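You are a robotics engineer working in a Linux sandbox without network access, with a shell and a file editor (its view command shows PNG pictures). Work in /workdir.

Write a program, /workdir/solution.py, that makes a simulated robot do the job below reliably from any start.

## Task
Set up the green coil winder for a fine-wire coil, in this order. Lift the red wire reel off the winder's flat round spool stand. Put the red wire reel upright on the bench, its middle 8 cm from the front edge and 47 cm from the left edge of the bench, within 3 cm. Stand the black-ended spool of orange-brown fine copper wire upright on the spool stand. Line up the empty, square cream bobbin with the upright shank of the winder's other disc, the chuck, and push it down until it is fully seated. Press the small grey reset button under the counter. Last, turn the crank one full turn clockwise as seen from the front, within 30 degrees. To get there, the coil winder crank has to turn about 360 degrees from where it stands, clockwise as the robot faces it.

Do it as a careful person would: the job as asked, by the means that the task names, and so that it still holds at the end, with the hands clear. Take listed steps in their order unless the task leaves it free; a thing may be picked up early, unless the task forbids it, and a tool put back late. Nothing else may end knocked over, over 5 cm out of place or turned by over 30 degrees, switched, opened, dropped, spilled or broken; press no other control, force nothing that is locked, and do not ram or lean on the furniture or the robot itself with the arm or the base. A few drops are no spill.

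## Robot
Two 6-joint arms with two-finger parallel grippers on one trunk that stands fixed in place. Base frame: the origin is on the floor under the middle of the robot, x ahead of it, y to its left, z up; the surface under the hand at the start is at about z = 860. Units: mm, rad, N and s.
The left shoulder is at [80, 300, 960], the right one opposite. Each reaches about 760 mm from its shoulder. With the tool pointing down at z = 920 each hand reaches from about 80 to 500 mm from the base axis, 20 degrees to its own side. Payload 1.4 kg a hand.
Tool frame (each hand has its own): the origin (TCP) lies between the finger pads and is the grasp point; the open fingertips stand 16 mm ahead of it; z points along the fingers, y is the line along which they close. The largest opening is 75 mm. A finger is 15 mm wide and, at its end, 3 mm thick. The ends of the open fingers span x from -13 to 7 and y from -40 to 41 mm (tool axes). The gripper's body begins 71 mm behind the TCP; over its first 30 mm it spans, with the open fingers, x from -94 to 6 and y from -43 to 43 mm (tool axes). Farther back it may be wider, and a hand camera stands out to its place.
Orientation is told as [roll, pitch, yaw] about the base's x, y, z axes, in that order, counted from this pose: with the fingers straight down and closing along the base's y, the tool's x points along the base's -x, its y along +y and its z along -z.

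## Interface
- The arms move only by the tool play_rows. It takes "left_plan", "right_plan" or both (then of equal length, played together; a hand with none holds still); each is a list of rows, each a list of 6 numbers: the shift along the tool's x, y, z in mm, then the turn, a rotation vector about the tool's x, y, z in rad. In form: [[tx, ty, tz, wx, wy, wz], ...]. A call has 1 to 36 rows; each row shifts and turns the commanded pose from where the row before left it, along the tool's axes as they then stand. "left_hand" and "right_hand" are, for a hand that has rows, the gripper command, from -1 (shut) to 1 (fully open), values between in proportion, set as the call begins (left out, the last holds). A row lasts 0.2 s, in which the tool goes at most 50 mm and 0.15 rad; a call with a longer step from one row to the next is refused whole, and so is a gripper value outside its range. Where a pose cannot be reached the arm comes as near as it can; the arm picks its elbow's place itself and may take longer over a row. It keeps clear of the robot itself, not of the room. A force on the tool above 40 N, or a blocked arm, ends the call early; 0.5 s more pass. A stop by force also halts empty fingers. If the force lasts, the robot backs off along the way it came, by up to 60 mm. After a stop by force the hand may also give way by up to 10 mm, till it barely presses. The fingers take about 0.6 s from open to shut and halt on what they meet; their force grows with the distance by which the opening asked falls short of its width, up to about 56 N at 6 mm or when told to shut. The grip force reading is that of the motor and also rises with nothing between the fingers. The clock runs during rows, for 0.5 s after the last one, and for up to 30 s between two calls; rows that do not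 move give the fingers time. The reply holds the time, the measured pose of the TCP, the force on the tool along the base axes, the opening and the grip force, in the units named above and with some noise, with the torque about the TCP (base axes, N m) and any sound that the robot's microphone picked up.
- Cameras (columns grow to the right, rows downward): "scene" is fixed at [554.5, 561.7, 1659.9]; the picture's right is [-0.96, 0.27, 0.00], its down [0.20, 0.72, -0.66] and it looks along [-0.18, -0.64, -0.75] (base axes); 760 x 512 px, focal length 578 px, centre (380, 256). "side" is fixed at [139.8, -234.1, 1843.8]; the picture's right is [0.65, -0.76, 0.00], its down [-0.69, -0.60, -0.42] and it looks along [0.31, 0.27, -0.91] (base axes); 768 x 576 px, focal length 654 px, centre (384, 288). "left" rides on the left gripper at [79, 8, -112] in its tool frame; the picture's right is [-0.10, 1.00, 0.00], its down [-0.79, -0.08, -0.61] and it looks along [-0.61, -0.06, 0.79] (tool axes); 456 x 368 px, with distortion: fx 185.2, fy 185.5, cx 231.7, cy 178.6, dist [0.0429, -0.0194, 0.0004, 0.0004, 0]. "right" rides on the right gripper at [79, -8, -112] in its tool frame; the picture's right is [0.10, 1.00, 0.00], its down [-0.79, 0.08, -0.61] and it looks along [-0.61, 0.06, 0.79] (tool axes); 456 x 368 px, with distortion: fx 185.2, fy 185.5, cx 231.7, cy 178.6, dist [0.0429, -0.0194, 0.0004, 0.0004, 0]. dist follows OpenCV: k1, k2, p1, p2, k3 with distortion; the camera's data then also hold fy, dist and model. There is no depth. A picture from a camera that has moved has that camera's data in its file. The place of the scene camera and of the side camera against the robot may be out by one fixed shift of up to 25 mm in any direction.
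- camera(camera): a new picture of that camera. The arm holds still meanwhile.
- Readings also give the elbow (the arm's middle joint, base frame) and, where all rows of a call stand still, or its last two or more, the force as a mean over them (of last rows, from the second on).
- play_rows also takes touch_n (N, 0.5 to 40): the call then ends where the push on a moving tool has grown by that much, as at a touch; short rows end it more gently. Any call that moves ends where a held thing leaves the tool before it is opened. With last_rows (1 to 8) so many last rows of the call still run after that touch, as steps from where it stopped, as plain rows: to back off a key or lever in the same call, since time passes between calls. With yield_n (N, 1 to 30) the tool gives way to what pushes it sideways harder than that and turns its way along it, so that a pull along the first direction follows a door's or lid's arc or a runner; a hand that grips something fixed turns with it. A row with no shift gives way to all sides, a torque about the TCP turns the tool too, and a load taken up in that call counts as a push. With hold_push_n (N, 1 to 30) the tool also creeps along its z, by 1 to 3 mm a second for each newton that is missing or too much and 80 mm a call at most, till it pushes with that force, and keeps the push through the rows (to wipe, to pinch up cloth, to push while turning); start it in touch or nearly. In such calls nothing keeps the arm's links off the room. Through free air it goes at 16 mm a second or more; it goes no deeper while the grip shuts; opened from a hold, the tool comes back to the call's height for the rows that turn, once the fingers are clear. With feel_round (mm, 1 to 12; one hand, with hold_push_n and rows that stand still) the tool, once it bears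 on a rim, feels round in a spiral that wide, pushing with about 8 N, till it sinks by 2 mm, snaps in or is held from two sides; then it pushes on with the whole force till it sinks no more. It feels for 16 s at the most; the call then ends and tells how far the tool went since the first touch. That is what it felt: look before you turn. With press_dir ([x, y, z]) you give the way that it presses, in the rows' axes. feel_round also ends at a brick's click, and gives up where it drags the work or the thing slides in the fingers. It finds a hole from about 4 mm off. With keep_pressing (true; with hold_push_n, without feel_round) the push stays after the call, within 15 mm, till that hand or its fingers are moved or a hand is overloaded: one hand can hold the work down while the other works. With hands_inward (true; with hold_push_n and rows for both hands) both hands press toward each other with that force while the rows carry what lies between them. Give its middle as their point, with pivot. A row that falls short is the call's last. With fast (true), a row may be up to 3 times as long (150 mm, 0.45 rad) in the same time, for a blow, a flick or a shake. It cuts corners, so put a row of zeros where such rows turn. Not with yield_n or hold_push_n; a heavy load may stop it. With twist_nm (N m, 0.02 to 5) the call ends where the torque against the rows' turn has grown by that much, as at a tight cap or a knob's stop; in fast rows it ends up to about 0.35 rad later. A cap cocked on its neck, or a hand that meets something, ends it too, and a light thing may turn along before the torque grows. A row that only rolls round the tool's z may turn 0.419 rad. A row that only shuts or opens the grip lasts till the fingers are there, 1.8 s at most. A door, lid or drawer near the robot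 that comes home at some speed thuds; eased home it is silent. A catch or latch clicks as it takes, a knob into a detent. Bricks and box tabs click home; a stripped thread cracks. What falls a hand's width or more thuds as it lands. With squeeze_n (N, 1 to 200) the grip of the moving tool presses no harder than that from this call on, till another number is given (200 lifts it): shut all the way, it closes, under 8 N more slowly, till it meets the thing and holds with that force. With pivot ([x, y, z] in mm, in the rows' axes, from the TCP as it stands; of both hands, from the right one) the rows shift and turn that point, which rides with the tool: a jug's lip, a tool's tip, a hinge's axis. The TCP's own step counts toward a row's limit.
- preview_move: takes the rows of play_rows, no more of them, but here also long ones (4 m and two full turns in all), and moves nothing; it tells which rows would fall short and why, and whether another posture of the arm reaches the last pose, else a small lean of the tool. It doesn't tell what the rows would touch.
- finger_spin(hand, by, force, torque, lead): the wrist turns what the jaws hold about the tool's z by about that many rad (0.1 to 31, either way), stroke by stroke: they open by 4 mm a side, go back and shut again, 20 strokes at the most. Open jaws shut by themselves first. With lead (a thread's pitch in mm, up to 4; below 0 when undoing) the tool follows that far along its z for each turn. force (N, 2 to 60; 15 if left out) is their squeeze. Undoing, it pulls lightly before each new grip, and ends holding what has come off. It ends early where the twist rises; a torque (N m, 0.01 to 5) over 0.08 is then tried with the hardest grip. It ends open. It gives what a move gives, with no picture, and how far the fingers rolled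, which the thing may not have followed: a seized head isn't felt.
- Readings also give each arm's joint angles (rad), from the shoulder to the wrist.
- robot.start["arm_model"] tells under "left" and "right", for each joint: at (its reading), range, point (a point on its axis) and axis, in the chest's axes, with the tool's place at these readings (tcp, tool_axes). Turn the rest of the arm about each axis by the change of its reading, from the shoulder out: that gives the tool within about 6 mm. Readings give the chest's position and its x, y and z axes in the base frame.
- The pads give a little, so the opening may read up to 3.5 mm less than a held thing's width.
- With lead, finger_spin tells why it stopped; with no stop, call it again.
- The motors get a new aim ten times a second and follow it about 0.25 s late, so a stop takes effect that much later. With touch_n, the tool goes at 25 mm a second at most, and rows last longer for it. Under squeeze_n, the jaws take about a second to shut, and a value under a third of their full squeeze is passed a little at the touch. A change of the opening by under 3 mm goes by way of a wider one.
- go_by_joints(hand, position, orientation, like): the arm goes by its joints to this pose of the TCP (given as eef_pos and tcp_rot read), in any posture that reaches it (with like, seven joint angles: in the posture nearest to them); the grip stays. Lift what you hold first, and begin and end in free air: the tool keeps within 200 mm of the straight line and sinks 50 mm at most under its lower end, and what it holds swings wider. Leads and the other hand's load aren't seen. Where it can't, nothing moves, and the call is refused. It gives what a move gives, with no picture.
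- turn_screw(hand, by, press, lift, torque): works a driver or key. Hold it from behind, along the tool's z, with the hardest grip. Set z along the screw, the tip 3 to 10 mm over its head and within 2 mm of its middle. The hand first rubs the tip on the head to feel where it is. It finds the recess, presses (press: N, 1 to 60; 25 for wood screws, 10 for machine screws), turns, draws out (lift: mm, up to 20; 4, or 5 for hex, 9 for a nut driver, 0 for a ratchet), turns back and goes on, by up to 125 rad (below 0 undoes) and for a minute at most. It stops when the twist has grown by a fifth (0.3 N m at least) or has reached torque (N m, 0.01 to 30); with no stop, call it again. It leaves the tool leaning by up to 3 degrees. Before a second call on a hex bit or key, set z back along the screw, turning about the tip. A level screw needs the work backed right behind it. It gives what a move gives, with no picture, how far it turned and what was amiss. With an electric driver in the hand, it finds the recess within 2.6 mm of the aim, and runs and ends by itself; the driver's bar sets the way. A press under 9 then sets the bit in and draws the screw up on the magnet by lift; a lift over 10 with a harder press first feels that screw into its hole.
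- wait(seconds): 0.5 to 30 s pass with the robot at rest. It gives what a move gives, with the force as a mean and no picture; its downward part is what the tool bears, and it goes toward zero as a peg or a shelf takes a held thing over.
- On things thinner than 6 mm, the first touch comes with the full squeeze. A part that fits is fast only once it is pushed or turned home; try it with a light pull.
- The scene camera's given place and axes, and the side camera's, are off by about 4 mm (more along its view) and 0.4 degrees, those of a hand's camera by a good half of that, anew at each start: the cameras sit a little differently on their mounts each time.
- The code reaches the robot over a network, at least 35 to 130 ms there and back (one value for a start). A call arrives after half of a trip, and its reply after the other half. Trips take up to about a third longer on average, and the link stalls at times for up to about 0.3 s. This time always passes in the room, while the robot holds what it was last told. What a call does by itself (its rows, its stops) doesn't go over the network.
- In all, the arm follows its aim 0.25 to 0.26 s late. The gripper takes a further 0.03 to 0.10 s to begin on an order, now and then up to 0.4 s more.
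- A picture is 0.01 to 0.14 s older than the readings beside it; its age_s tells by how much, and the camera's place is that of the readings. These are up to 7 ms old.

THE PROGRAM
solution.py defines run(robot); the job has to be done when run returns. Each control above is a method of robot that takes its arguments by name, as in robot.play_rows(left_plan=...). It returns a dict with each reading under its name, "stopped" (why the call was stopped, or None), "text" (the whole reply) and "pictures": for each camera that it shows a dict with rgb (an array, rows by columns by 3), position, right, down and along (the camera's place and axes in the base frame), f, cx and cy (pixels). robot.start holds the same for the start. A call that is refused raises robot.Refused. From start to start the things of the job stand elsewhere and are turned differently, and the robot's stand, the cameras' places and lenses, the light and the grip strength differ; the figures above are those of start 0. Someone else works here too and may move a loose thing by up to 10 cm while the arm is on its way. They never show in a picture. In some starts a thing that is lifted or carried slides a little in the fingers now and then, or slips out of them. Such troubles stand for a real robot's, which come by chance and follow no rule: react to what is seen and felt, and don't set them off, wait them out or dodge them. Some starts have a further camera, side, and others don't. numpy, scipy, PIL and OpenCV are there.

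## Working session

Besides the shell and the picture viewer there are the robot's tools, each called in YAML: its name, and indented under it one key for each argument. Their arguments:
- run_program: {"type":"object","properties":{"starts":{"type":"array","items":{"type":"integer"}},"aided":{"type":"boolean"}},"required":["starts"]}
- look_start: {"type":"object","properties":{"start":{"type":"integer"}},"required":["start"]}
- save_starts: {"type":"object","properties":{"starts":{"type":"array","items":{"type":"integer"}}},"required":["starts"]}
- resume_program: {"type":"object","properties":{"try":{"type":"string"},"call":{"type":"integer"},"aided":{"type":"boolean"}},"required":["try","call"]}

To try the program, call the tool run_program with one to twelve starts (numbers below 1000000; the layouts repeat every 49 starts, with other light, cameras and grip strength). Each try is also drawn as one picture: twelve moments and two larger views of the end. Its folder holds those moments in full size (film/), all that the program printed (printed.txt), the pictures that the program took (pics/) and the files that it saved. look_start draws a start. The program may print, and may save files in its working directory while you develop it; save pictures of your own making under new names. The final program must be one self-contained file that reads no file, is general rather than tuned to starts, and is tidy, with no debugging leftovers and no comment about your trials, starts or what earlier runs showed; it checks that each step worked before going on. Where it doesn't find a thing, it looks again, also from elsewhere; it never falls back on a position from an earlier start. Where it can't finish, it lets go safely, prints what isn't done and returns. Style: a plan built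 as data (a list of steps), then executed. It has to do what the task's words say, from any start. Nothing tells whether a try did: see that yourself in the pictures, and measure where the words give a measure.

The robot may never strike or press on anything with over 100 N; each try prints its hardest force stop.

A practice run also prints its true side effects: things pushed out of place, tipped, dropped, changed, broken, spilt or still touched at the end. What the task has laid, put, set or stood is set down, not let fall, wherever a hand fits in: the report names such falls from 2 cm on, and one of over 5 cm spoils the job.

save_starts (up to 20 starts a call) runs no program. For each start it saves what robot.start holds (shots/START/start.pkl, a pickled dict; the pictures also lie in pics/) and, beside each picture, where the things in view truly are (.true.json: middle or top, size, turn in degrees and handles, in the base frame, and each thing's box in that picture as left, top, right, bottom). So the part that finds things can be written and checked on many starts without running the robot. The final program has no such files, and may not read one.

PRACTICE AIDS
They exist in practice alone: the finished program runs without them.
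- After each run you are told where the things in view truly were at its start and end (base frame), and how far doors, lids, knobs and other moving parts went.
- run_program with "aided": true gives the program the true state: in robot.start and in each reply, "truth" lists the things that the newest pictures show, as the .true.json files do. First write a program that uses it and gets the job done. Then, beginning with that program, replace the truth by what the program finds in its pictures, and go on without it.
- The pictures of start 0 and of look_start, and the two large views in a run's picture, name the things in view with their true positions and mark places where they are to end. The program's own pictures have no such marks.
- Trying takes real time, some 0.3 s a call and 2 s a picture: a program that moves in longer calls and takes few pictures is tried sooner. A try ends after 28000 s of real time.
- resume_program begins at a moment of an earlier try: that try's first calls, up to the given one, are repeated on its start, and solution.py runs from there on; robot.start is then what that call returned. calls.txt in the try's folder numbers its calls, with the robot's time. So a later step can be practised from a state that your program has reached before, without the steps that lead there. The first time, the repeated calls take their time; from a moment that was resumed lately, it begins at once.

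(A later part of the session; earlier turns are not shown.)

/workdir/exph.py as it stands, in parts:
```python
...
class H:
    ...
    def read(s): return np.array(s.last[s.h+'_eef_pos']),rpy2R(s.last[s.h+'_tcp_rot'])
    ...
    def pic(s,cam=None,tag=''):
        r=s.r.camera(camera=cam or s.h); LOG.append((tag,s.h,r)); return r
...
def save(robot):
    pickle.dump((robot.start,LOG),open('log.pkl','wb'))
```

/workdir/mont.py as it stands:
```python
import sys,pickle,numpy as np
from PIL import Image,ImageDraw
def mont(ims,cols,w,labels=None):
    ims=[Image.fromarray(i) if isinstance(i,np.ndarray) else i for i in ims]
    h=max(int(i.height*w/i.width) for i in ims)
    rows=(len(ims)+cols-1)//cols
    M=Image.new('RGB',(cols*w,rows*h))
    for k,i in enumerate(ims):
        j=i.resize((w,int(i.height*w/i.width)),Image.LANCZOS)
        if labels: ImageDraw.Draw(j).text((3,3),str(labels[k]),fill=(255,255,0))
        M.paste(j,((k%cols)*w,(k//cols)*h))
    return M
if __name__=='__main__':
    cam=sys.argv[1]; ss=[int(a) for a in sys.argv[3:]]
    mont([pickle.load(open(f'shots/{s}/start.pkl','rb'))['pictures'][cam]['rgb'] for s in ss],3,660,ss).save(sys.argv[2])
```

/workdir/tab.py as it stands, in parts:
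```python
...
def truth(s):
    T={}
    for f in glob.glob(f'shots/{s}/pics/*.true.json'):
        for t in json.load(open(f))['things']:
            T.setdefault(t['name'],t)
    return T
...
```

run_program:
  starts: [0]
  aided: true

```text
start 0: the program ran to its end; ended at 27 s after 32 calls; force stops 0; side effects: none; picture: runs/004_start0/film.png
truly, at the start (base frame, mm): insulated wire reel middle [579.0, -107.0, 1001.0], turned 52.0 degrees; fine copper wire spool middle [438.0, 88.0, 885.0], turned 95.0 degrees; winder spool stand top [610.0, -105.0, 984.0], turned -90.0 degrees; coil bobbin middle [586.0, 211.0, 882.0], turned -95.0 degrees; winder chuck top [590.0, 30.0, 987.0], turned -90.0 degrees; coil winder reset button middle [507.0, 35.0, 898.0], slid to -0.0 (shut 0.0, open 3.0); coil winder crank middle [475.0, -90.0, 899.0], turned to -0.0 degrees (shut 0.0, open 360.0); new field coil middle [532.0, -420.0, 876.0], turned -90.0 degrees; winding bench left drawer middle [584.0, -250.0, 743.0], slid to 0.0 (shut 0.0, open 386.0); varnish tin middle [692.0, -420.0, 890.0], turned -90.0 degrees; varnish brush middle [632.0, -530.0, 867.0], turned -170.0 degrees; coil winder spindle middle [590.0, 30.0, 986.0], turned to 0.0 degrees (shut 0.0, open 360.0)
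truly, at the end (base frame, mm): insulated wire reel middle [579.0, -107.0, 1001.0], turned 52.0 degrees; fine copper wire spool middle [438.0, 88.0, 885.0], turned 95.0 degrees; winder spool stand top [610.0, -105.0, 984.0], turned -90.0 degrees; coil bobbin middle [586.0, 211.0, 882.0], turned -95.0 degrees; winder chuck top [590.0, 30.0, 987.0], turned -90.0 degrees; coil winder reset button middle [507.0, 35.0, 898.0], slid to -0.0 (shut 0.0, open 3.0); coil winder crank middle [475.0, -90.0, 899.0], turned to -0.0 degrees (shut 0.0, open 360.0); coil winder spindle middle [590.0, 30.0, 986.0], turned to 0.0 degrees (shut 0.0, open 360.0); winding bench left drawer middle [584.0, -250.0, 743.0], slid to 0.0 (shut 0.0, open 386.0); new field coil middle [532.0, -420.0, 876.0], turned -90.0 degrees; varnish tin middle [692.0, -420.0, 890.0], turned -90.0 degrees
truly, parts that move: coil winder reset button slides from 0 (shut) to 3 (open) mm: -0 at the start, -0 to -0 on the way, -0 at the end; coil winder crank turns from 0 (shut) to 360 (open) degrees: -0 at the start, -0 to -0 on the way, -0 at the end; winding bench left drawer slides from 0 (shut) to 386 (open) mm: 0 at the start, 0 to 0 on the way, 0 at the end; coil winder spindle turns from 0 (shut) to 360 (open) degrees: 0 at the start, 0 to 0 on the way, 0 at the end
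d as far as the arm can', 'right_eef_pos', 'right_tcp_rot', 'right_ft_force', 'right_moment', 'right_width', 'right_grip_force', 'right_joint angles', 'right_elbow', "left joints allow a turn about the tool's z of", 'chest position', 'chest axes', 'truth', 'pictures']) []
 right t 3.7 cmd [ 337.7 -302.7 1034.9] err [ 1.  -0.3 -9.4] rot [-0.   0.8  0. ] F [2.5, -0.6, -0.5] M [0.03, -0.05, -0.01] w 75.2 0.0 stop None
 left t 4.5 cmd [ 338.5  303.1 1036.4] err [  2.6  -1.  -10.8] rot [ 0.    0.8  -0.11] F [0.4, 0.3, -1.7] M [-0.01, -0.01, -0.06] w 74.8 0.1 stop None
 left t 5.3 cmd [ 338.5  303.1 1036.4] err [  2.7  -1.  -10.7] rot [ 0.    0.8  -0.11] F [0.8, 0.6, -2.1] M [0.0, 0.0, -0.03] w 74.8 0.0 stop None
 left t 7.2 cmd [ 420.  200. 1080.] err [ 2.   0.  -5.6] rot [-0.12  0.6  -0.01] F [6.0, -1.7, 3.3] M [-0.05, 0.1, 0.04] w 74.8 0.1 stop None
taken dict_keys(['stopped', 'text', 'taken', 'truth', 'pictures'])
 left t 9.1 cmd [ 440.   30. 1080.] err [12.4 -4.2  1.3] rot [-2.25 -3.32  0.02] F [-7.6, 6.1, -7.8] M [-0.24, -0.39, -0.02] w 74.8 0.1 stop None
 left t 11.0 cmd [ 500.   30. 1080.] err [  2.8   0.6 -11.4] rot [0.12 0.7  0.14] F [7.6, -7.2, 4.2] M [0.02, 0.1, 0.0] w 74.8 0.0 stop None
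 left t 12.4 cmd [ 590.   30. 1080.] err [ 1.1 -1.9  0. ] rot [-0.44 -0.91  0.29] F [-11.0, 6.9, -5.1] M [-0.05, -0.07, -0.01] w 74.8 0.1 stop None
 left t 14.5 cmd [450.  30. 980.] err [  1.3  -0.3 -14.6] rot [ 0.76  0.69 -0.32] F [6.8, -6.4, 0.8] M [0.13, 0.16, -0.02] w 74.8 0.1 stop None
 left t 16.6 cmd [450. 211. 980.] err [ 3.4  0.9 -4.8] rot [0.09 0.3  0.15] F [5.1, -3.8, 1.0] M [0.01, 0.09, 0.08] w 74.8 0.1 stop None
 left t 18.1 cmd [540. 211. 940.] err [-0.6 -0.2 -2.4] rot [-0.09 -0.98  0.26] F [-6.6, 0.5, -0.4] M [-0.03, -0.01, 0.11] w 74.8 0.1 stop None
 left t 20.2 cmd [ 400.  300. 1050.] err [  2.4   2.1 -11.9] rot [0.15 0.32 0.2 ] F [2.5, -0.5, -1.2] M [0.03, -0.06, 0.1] w 74.8 0.2 stop None
 right t 22.1 cmd [ 420. -150. 1080.] err [-2.6 -0.4 -8.1] rot [-0.1   0.72  0.06] F [-5.7, -2.9, -4.9] M [0.04, 0.05, 0.11] w 75.2 0.0 stop None
 right t 23.9 cmd [ 520. -107. 1060.] err [ 1.7 -0.7  1.3] rot [ 0.24 -0.65 -0.07] F [-1.7, 0.6, 0.8] M [-0.06, 0.06, -0.07] w 75.2 0.1 stop None
 right t 25.6 cmd [ 400.  -90. 1000.] err [ 0.5  0.7 -6.2] rot [0.1  0.11 0.43] F [4.3, 3.6, 1.4] M [0.05, 0.03, 0.08] w 75.2 0.0 stop None
 right t 27.1 cmd [400. -90. 900.] err [0.2 0.8 0.4] rot [ 0.55 -0.41  0.28] F [-0.2, 0.1, 3.2] M [-0.08, 0.14, 0.04] w 75.2 0.0 stop None
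```

```bash
cd /workdir; ls runs/004_start0 runs/004_start0/pics | head -60; head -c 2500 runs/004_start0/printed.txt; cat runs/004_start0/calls.txt | head -8 | cut -c1-300; python3 - <<'E'
import pickle
from mont import mont
st,LOG=pickle.load(open('runs/004_start0/log.pkl','rb'))
ims=[list(r['pictures'].values())[0]['rgb'][::-1,::-1].copy() for t,h,r in LOG if list(r['pictures'])[0] in('left','right')]
mont(ims,4,456,range(len(ims))).save('v/m1.png')
E
```

```text
runs/004_start0:
calls.txt
film
film.png
log.pkl
pics
printed.txt
solution.py

runs/004_start0/pics:
000_left.json
000_left.png
000_right.json
000_right.png
000_scene.json
000_scene.png
000_side.json
000_side.png
007_left.json
007_left.png
009_left.json
009_left.png
012_left.json
012_left.png
014_left.json
014_left.png
015_scene.json
015_scene.png
016_side.json
016_side.png
018_left.json
018_left.png
020_left.json
020_left.png
023_left.json
023_left.png
025_left.json
025_left.png
027_right.json
027_right.png
030_right.json
030_right.png
032_right.json
032_right.png
034_right.json
034_right.png
035_scene.json
035_scene.png
036_side.json
036_side.png
/workdir/runs/004_start0 ['.link', 'solution.py', 'printed.txt', 'pics'] ['Refused', 'start']
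<class 'list'> [{'name': 'insulated wire reel', 'centre': [579.0, -107.0, 1001.0], 'size': [60.0, 60.0, 35.0], 'yaw': 52.0, 'tilt': 0, 'foot_top_z': [984.0, 1019.0]}, {'name': 'fine copper wire spool', 'centre': [438.0, 88.0, 885.0], 'size': [64.0, 64.0, 50.0], 'yaw': 95.0, 'tilt': 0, 'foot_top_z': [860.0, 910.0]}
 left t 1.9 cmd [ 338.5  303.1 1036.4] err [  2.5  -0.9 -10.9] rot [ 0.    0.8  -0.11] F [0.2, 0.9, -1.6] M [0.02, -0.01, -0.05] w 74.8 0.1 stop None
time_s: 1.9
left_eef_pos: [341.0, 302.2, 1025.5]
left_tcp_rot: [0.009, 0.007, -0.002]
left_ft_force: [0.2, 0.9, -1.6]
left_moment: [0.02, -0.01, -0.05]
left_width: 74.8
left_grip_force: 0.1
left_joint angles: [-0.002, 0.225, 0.0, 1.393, 1.531, 1.58, -0.003]
left_elbow: [138.6, 300.7, 1216.7]
left hand out of reach, approached as far as the arm can: row 6 (row 6: joint 4 at its end (1 is at the shoulder); short by 5.0 mm and 0.0 rad)
right_eef_pos: [397.8, -302.9, 884.9]
right_tcp_rot: [-0.007, -0.005, 0.0]
right_ft_force: [-0.4, 0.7, -0.6]
right_moment: [0.0, 0.01, -0.01]
right_width: 75.2
right_grip_force: 0.1
right_joint angles: [-0.003, 0.466, 0.0, 1.628, 1.042, 1.578, -0.003]
right_elbow: [198.2, -299.5, 1194.3]
left joints allow a turn about the tool's z of: [2.094, -2.094]
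chest position: [0.2, 0.1, 960.0]
chest axes: [[1.0, 0.0, 0.0], [0.0, 1.0, 0.0], [0.0, 0.0, 1.0]]
dict_keys(['stopped', 'text', 'time_s', 'left_eef_pos', 'left_tcp_rot', 'left_ft_force', 'left_moment', 'left_width', 'left_grip_force', 'left_joint angles', 'left_elbow', 'left hand out of reach, approached as far as the arm can', 'right_eef_pos', 'right_tcp_rot', 'right_ft_force', 'right_moment', 'right_width', 'right_grip_force', 'right_joint angles', 'right_elbow', "left joints allow a turn about the tool's z of", 'chest position', 'chest axes', 'truth', 'pictures']) []
 right t 3.7 cmd [ 337.7 -302.7 1034.9] err [ 1.  -0.3 -9.4] rot [-0.   0.8  0. ] F [2.5, -0.6, -0.5] M [0.03, -0.05, -0.01] w 75.2 0.0 stop None
 left t 4.5 cmd [ 338.5  303.1 1036.4] err [  2.6  -1.  -10.8] rot [ 0.    0.8  -0.11] F [0.4, 0.3, -1.7] M [-0.01, -0.01, -0.06] w 74.8 0.1 stop None
 left t 5.3 cmd [ 338.5  303.1 1036.4] err [  2.7  -1.  -10.7] rot [ 0.    0.8  -0.11] F [0.8, 0.6, -2.1] M [0.0, 0.0, -0.03] w 74.8 0.0 stop None
 left t 7.2 cmd [ 420.  200. 1080.] err [ 2.   0.  -5.6] rot [-0.12  0.6  -0.01] F [6.0, -1.7, 3.3] M [-0.05, 0.1, 0.04] w 74.8 01 1.9 s play_rows
2 3.7 s play_rows
3 4.5 s play_rows
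4 5.3 s play_rows
5 7.2 s play_rows
6 7.3 s camera
7 9.1 s play_rows
8 9.2 s camera
```

View /workdir/v/m1.png

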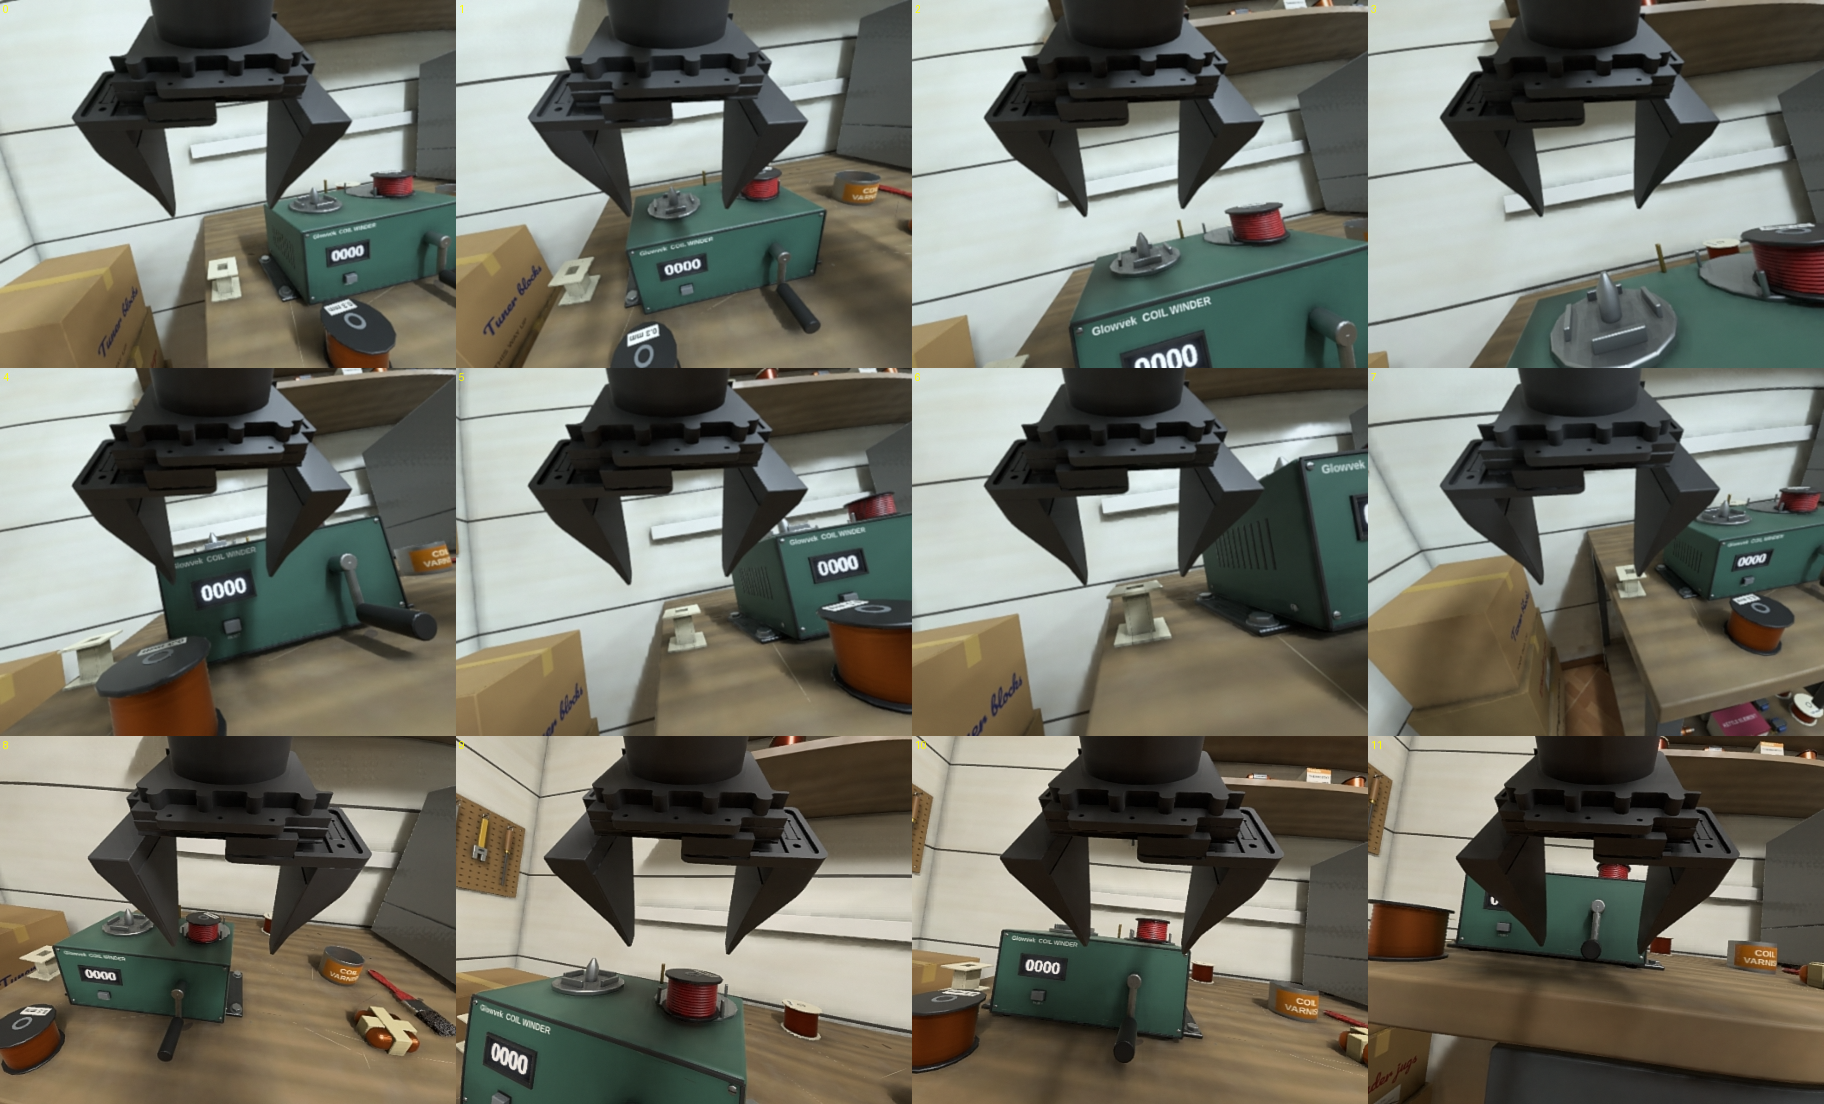

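```bash
cd /workdir; cat > vis.py <<'E'
import numpy as np,cv2,pickle
from kin import *
class Cam:
    def __init__(s,pic):
        s.rgb=pic['rgb']; s.pos=np.array(pic['position'],float)
        u,_,v=np.linalg.svd(np.array([pic['right'],pic['down'],pic['along']],float).T); s.R=u@v
        s.K=np.array([[pic['f'],0,pic['cx']],[0,pic.get('fy',pic['f']),pic['cy']],[0,0,1.]]); s.dist=np.array(pic.get('dist',np.zeros(5)),float)
    def proj(s,X):
        c=(np.asarray(X,float)-s.pos)@s.R; z=np.maximum(c[...,2],1e-3); x=c[...,0]/z;y=c[...,1]/z
        r2=np.minimum(x*x+y*y,3.0);k1,k2,p1,p2,_=s.dist;g=1+k1*r2+k2*r2*r2
        return np.stack([s.K[0,0]*(x*g+2*p1*x*y+p2*(r2+2*x*x))+s.K[0,2]-.5,s.K[1,1]*(y*g+p1*(r2+2*y*y)+2*p2*x*y)+s.K[1,2]-.5],-1)
def warp(cam,o,a,b,na,nb,sc):
    A,B=np.meshgrid(np.arange(na*sc)/sc,np.arange(nb*sc)/sc)
    X=np.array(o,float)+A[...,None]*np.array(a)+B[...,None]*np.array(b)
    uv=cam.proj(X).astype(np.float32)
    return cv2.remap(cam.rgb,uv[...,0],uv[...,1],cv2.INTER_CUBIC)
def draw(cam,polys,sc=3,col=(255,255,0),im=None):
    if im is None: im=cv2.resize(cam.rgb,None,fx=sc,fy=sc,interpolation=cv2.INTER_CUBIC)
    for P in polys:
        P=np.array(P,float)
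        if len(P)<8: P=np.concatenate([np.linspace(P[i],P[i+1],12) for i in range(len(P)-1)])
        uv=(cam.proj(P)+.5)*sc-.5
        cv2.polylines(im,[np.clip(uv*16,-1e6,1e6).astype(np.int32)],False,col,1,cv2.LINE_AA,4)
    return im
def circ(c,r,ax=2,n=40):
    t=np.linspace(0,2*np.pi,n);P=np.zeros((n,3));i,j=[k for k in range(3) if k!=ax];P[:,i]=r*np.cos(t);P[:,j]=r*np.sin(t);return P+c
E
python3 - <<'E'
from vis import *
from tab import truth
from PIL import Image
from mont import mont
def load(s,c): return Cam(pickle.load(open(f'shots/{s}/start.pkl','rb'))['pictures'][c])
ims=[]
for s,c in[(3,'side'),(18,'side'),(22,'side'),(28,'side')]:
    cam=load(s,c);o=np.array(truth(s)['winder chuck']['top'])*[1,1,0]+[0,0,860]
    if s==3: im=warp(cam,o+[-80,100,150],[0,-1,0],[0,0,-1],320,200,3)
    else: im=warp(cam,o+[100,100,124],[0,-1,0],[-1,0,0],320,200,3)
    for k in range(0,960,60): im[:8,k]=(255,255,0)
    for k in range(0,600,60): im[k,:8]=(255,255,0)
    ims.append(im)
mont(ims,2,960).save('v/m1.png')
E
```

```text
(no output)
```

View /workdir/v/m1.png

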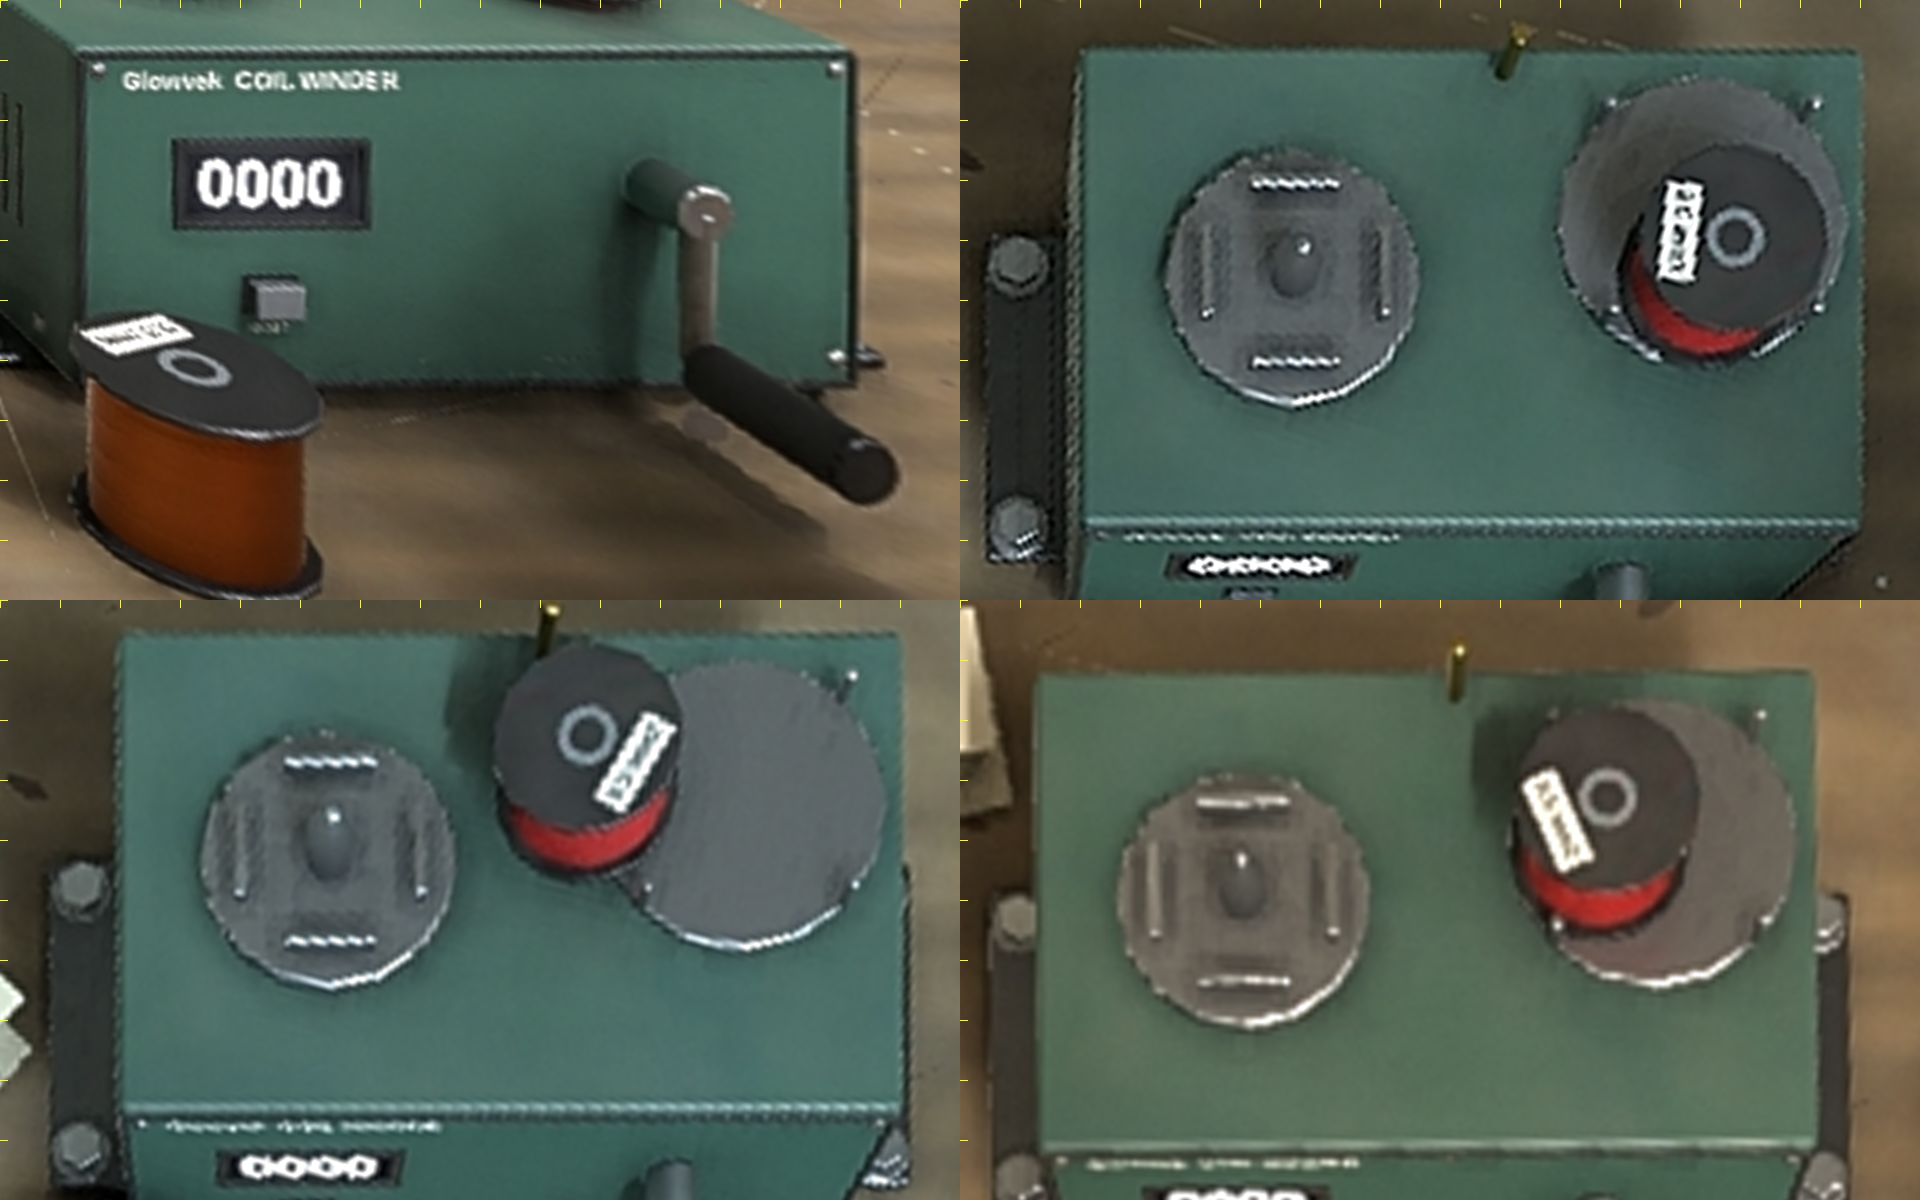

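```bash
cd /workdir
mkdir -p src; cat > src/a_geom.py <<'E'
import itertools
from dataclasses import dataclass, field

import cv2
import numpy as np
from scipy.spatial.transform import Rotation

UP = np.array([0.0, 0.0, 1.0])
DOWN = np.diag([-1.0, 1.0, -1.0])


# ---------------------------------------------------------------- geometry

def unit(v):
    v = np.asarray(v, float)
    return v / np.maximum(np.linalg.norm(v, axis=-1, keepdims=True), 1e-9)


def turn(vector):
    return cv2.Rodrigues(np.asarray(vector, float))[0]


def turn_of(matrix):
    return Rotation.from_matrix(matrix).as_rotvec()


def nearest_rotation(matrix):
    u, _, v = np.linalg.svd(matrix)
    return u @ v


class Pose:
    """A place and a turn; poses chain with @ and carry points when called."""

    def __init__(self, p=(0, 0, 0), R=np.eye(3)):
        self.p, self.R = np.array(p, float), np.array(R, float)

    def __matmul__(self, other):
        return Pose(self(other.p), self.R @ other.R)

    def __call__(self, points):
        return np.asarray(points, float) @ self.R.T + self.p

    @property
    def inv(self):
        return Pose(-self.p @ self.R, self.R.T)

    def moved(self, shift, spin=(0, 0, 0)):
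        """Shifted, and turned about its own origin, along the outer axes."""
        return Pose(self.p + shift, turn(spin) @ self.R)

    def gap(self, other):
        """The shift and turn that lead from this pose to the other."""
        return np.r_[other.p - self.p, turn_of(other.R @ self.R.T)]

    @property
    def yaw(self):
        return np.degrees(np.arctan2(self.R[1, 0] - self.R[0, 1], self.R[0, 0] + self.R[1, 1]))

    @property
    def lean(self):
        return np.degrees(np.arccos(np.clip(self.R[2, 2], -1, 1)))


def standing(p, yaw=0.0):
    return Pose(p, turn(UP * np.radians(yaw)))


def aimed(p, heading, tilt):
    """A tool pose: fingers tilted forward from straight down, toward a heading (degrees)."""
    return Pose(p, turn(UP * np.radians(heading)) @ turn([0, -np.radians(tilt), 0]) @ DOWN)


class Block:
    """A box between two corners. Its paint names the colour that it shows."""

    def __init__(self, low, high, paint=None):
        self.mid, self.half = np.add(low, high) / 2, np.abs(np.subtract(high, low)) / 2
        self.paint = paint

    def distance(self, points):
        d = np.abs(points - self.mid) - self.half
        return np.linalg.norm(np.maximum(d, 0), axis=-1) + np.minimum(d.max(-1), 0)

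    def hit(self, eye, rays):
        rays = np.where(np.abs(rays) < 1e-9, 1e-9, rays)
        a, b = (self.mid - self.half - eye) / rays, (self.mid + self.half - eye) / rays
        enter, leave = np.minimum(a, b).max(-1), np.maximum(a, b).min(-1)
        return np.where((enter < leave) & (enter > 0), enter, np.inf)

    def edges(self, eye, step):
        axes = np.eye(3)
        for k in range(3):
            i, j = (k + 1) % 3, (k + 2) % 3
            along = spaced(self.half[k], step)[:, None] * axes[k]
            for a, b in itertools.product((-1, 1), repeat=2):
                at = self.mid + a * self.half[i] * axes[i] + b * self.half[j] * axes[j]
                if a * (eye - at)[i] > 0 or b * (eye - at)[j] > 0:
                    yield at + along, np.tile(axes[k], (len(along), 1))


class Drum:
    """A cylinder from its foot along one of the axes."""

    def __init__(self, foot, radius, length, paint=None, axis=2):
        self.axis = np.eye(3)[axis]
        self.across = np.delete(np.eye(3), axis, 0)
        self.mid = np.add(foot, self.axis * length / 2)
        self.radius, self.half, self.paint = radius, abs(length) / 2, paint

    def distance(self, points):
        q = points - self.mid
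        a = np.linalg.norm(q @ self.across.T, axis=-1) - self.radius
        b = np.abs(q @ self.axis) - self.half
        return np.hypot(np.maximum(a, 0), np.maximum(b, 0)) + np.minimum(np.maximum(a, b), 0)

    def hit(self, eye, rays):
        o, d = self.across @ (eye - self.mid), rays @ self.across.T
        a, b = np.maximum((d * d).sum(-1), 1e-12), d @ o
        root = np.sqrt(np.maximum(b * b - a * (o @ o - self.radius ** 2), 0))
        rise, level = rays @ self.axis, (eye - self.mid) @ self.axis
        rise = np.where(np.abs(rise) < 1e-9, 1e-9, rise)
        low, high = (-self.half - level) / rise, (self.half - level) / rise
        enter = np.maximum((-b - root) / a, np.minimum(low, high))
        leave = np.minimum((-b + root) / a, np.maximum(low, high))
        return np.where((enter < leave) & (enter > 0), enter, np.inf)

    def edges(self, eye, step):
        angle = spaced(np.pi, step / self.radius)
        out = np.c_[np.cos(angle), np.sin(angle)] @ self.across
        for end in (-1, 1):
            rim = self.mid + end * self.half * self.axis + self.radius * out
            seen = (((eye - rim) * out).sum(-1) > 0) | (end * (eye - rim) @ self.axis > 0)
            yield rim[seen], np.cross(self.axis, out)[seen]
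        o = self.across @ (eye - self.mid)
        if np.linalg.norm(o) > self.radius:
            along = spaced(self.half, step)[:, None] * self.axis
            for side in (-1, 1):
                a = np.arctan2(o[1], o[0]) + side * np.arccos(self.radius / np.linalg.norm(o))
                at = self.mid + self.radius * np.array([np.cos(a), np.sin(a)]) @ self.across
                yield at + along, np.tile(self.axis, (len(along), 1))


def spaced(half, step):
    count = int(2 * half / step)
    return (np.arange(count) + 0.5 - count / 2) * 2 * half / max(count, 1)
E
cat > dev.py <<'E'
import pickle,glob,os,sys,time
for _f in sorted(glob.glob('/workdir/src/*.py')): exec(compile(open(_f).read(),_f,'exec'),globals())
from tab import truth
from mont import mont
np.set_printoptions(precision=2,suppress=True,linewidth=200)
def shot(s): return pickle.load(open(f'/workdir/shots/{s}/start.pkl','rb'))
def worigin(T): return np.array(T['winder chuck']['top'])-[0,0,127]
def dots(im,uv,col=(255,255,0),sc=1,r=1):
    for u in (np.asarray(uv)+.5)*sc-.5:
        if np.isfinite(u).all() and abs(u).max()<1e4: cv2.circle(im,(int(u[0]*16),int(u[1]*16)),int(r*16),col,-1,cv2.LINE_AA,4)
    return im
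def big(rgb,sc): return cv2.resize(rgb,None,fx=sc,fy=sc,interpolation=cv2.INTER_CUBIC)
E
python3 - <<'E'
import pickle
from PIL import Image
from mont import mont
st,LOG=pickle.load(open('runs/004_start0/log.pkl','rb'))
ims=[Image.fromarray(list(r['pictures'].values())[0]['rgb'][::-1,::-1].copy()) for t,h,r in LOG if list(r['pictures'])[0] in('left','right')]
mont([ims[3].crop((120,208,456,368)),ims[2].crop((140,190,456,368)),ims[4].crop((140,140,456,320)),ims[6].crop((160,160,456,320)),ims[9].crop((0,200,330,368)),ims[11].crop((0,120,330,290))],2,950).save('v/m1.png')
E
```

```text
(no output)
```

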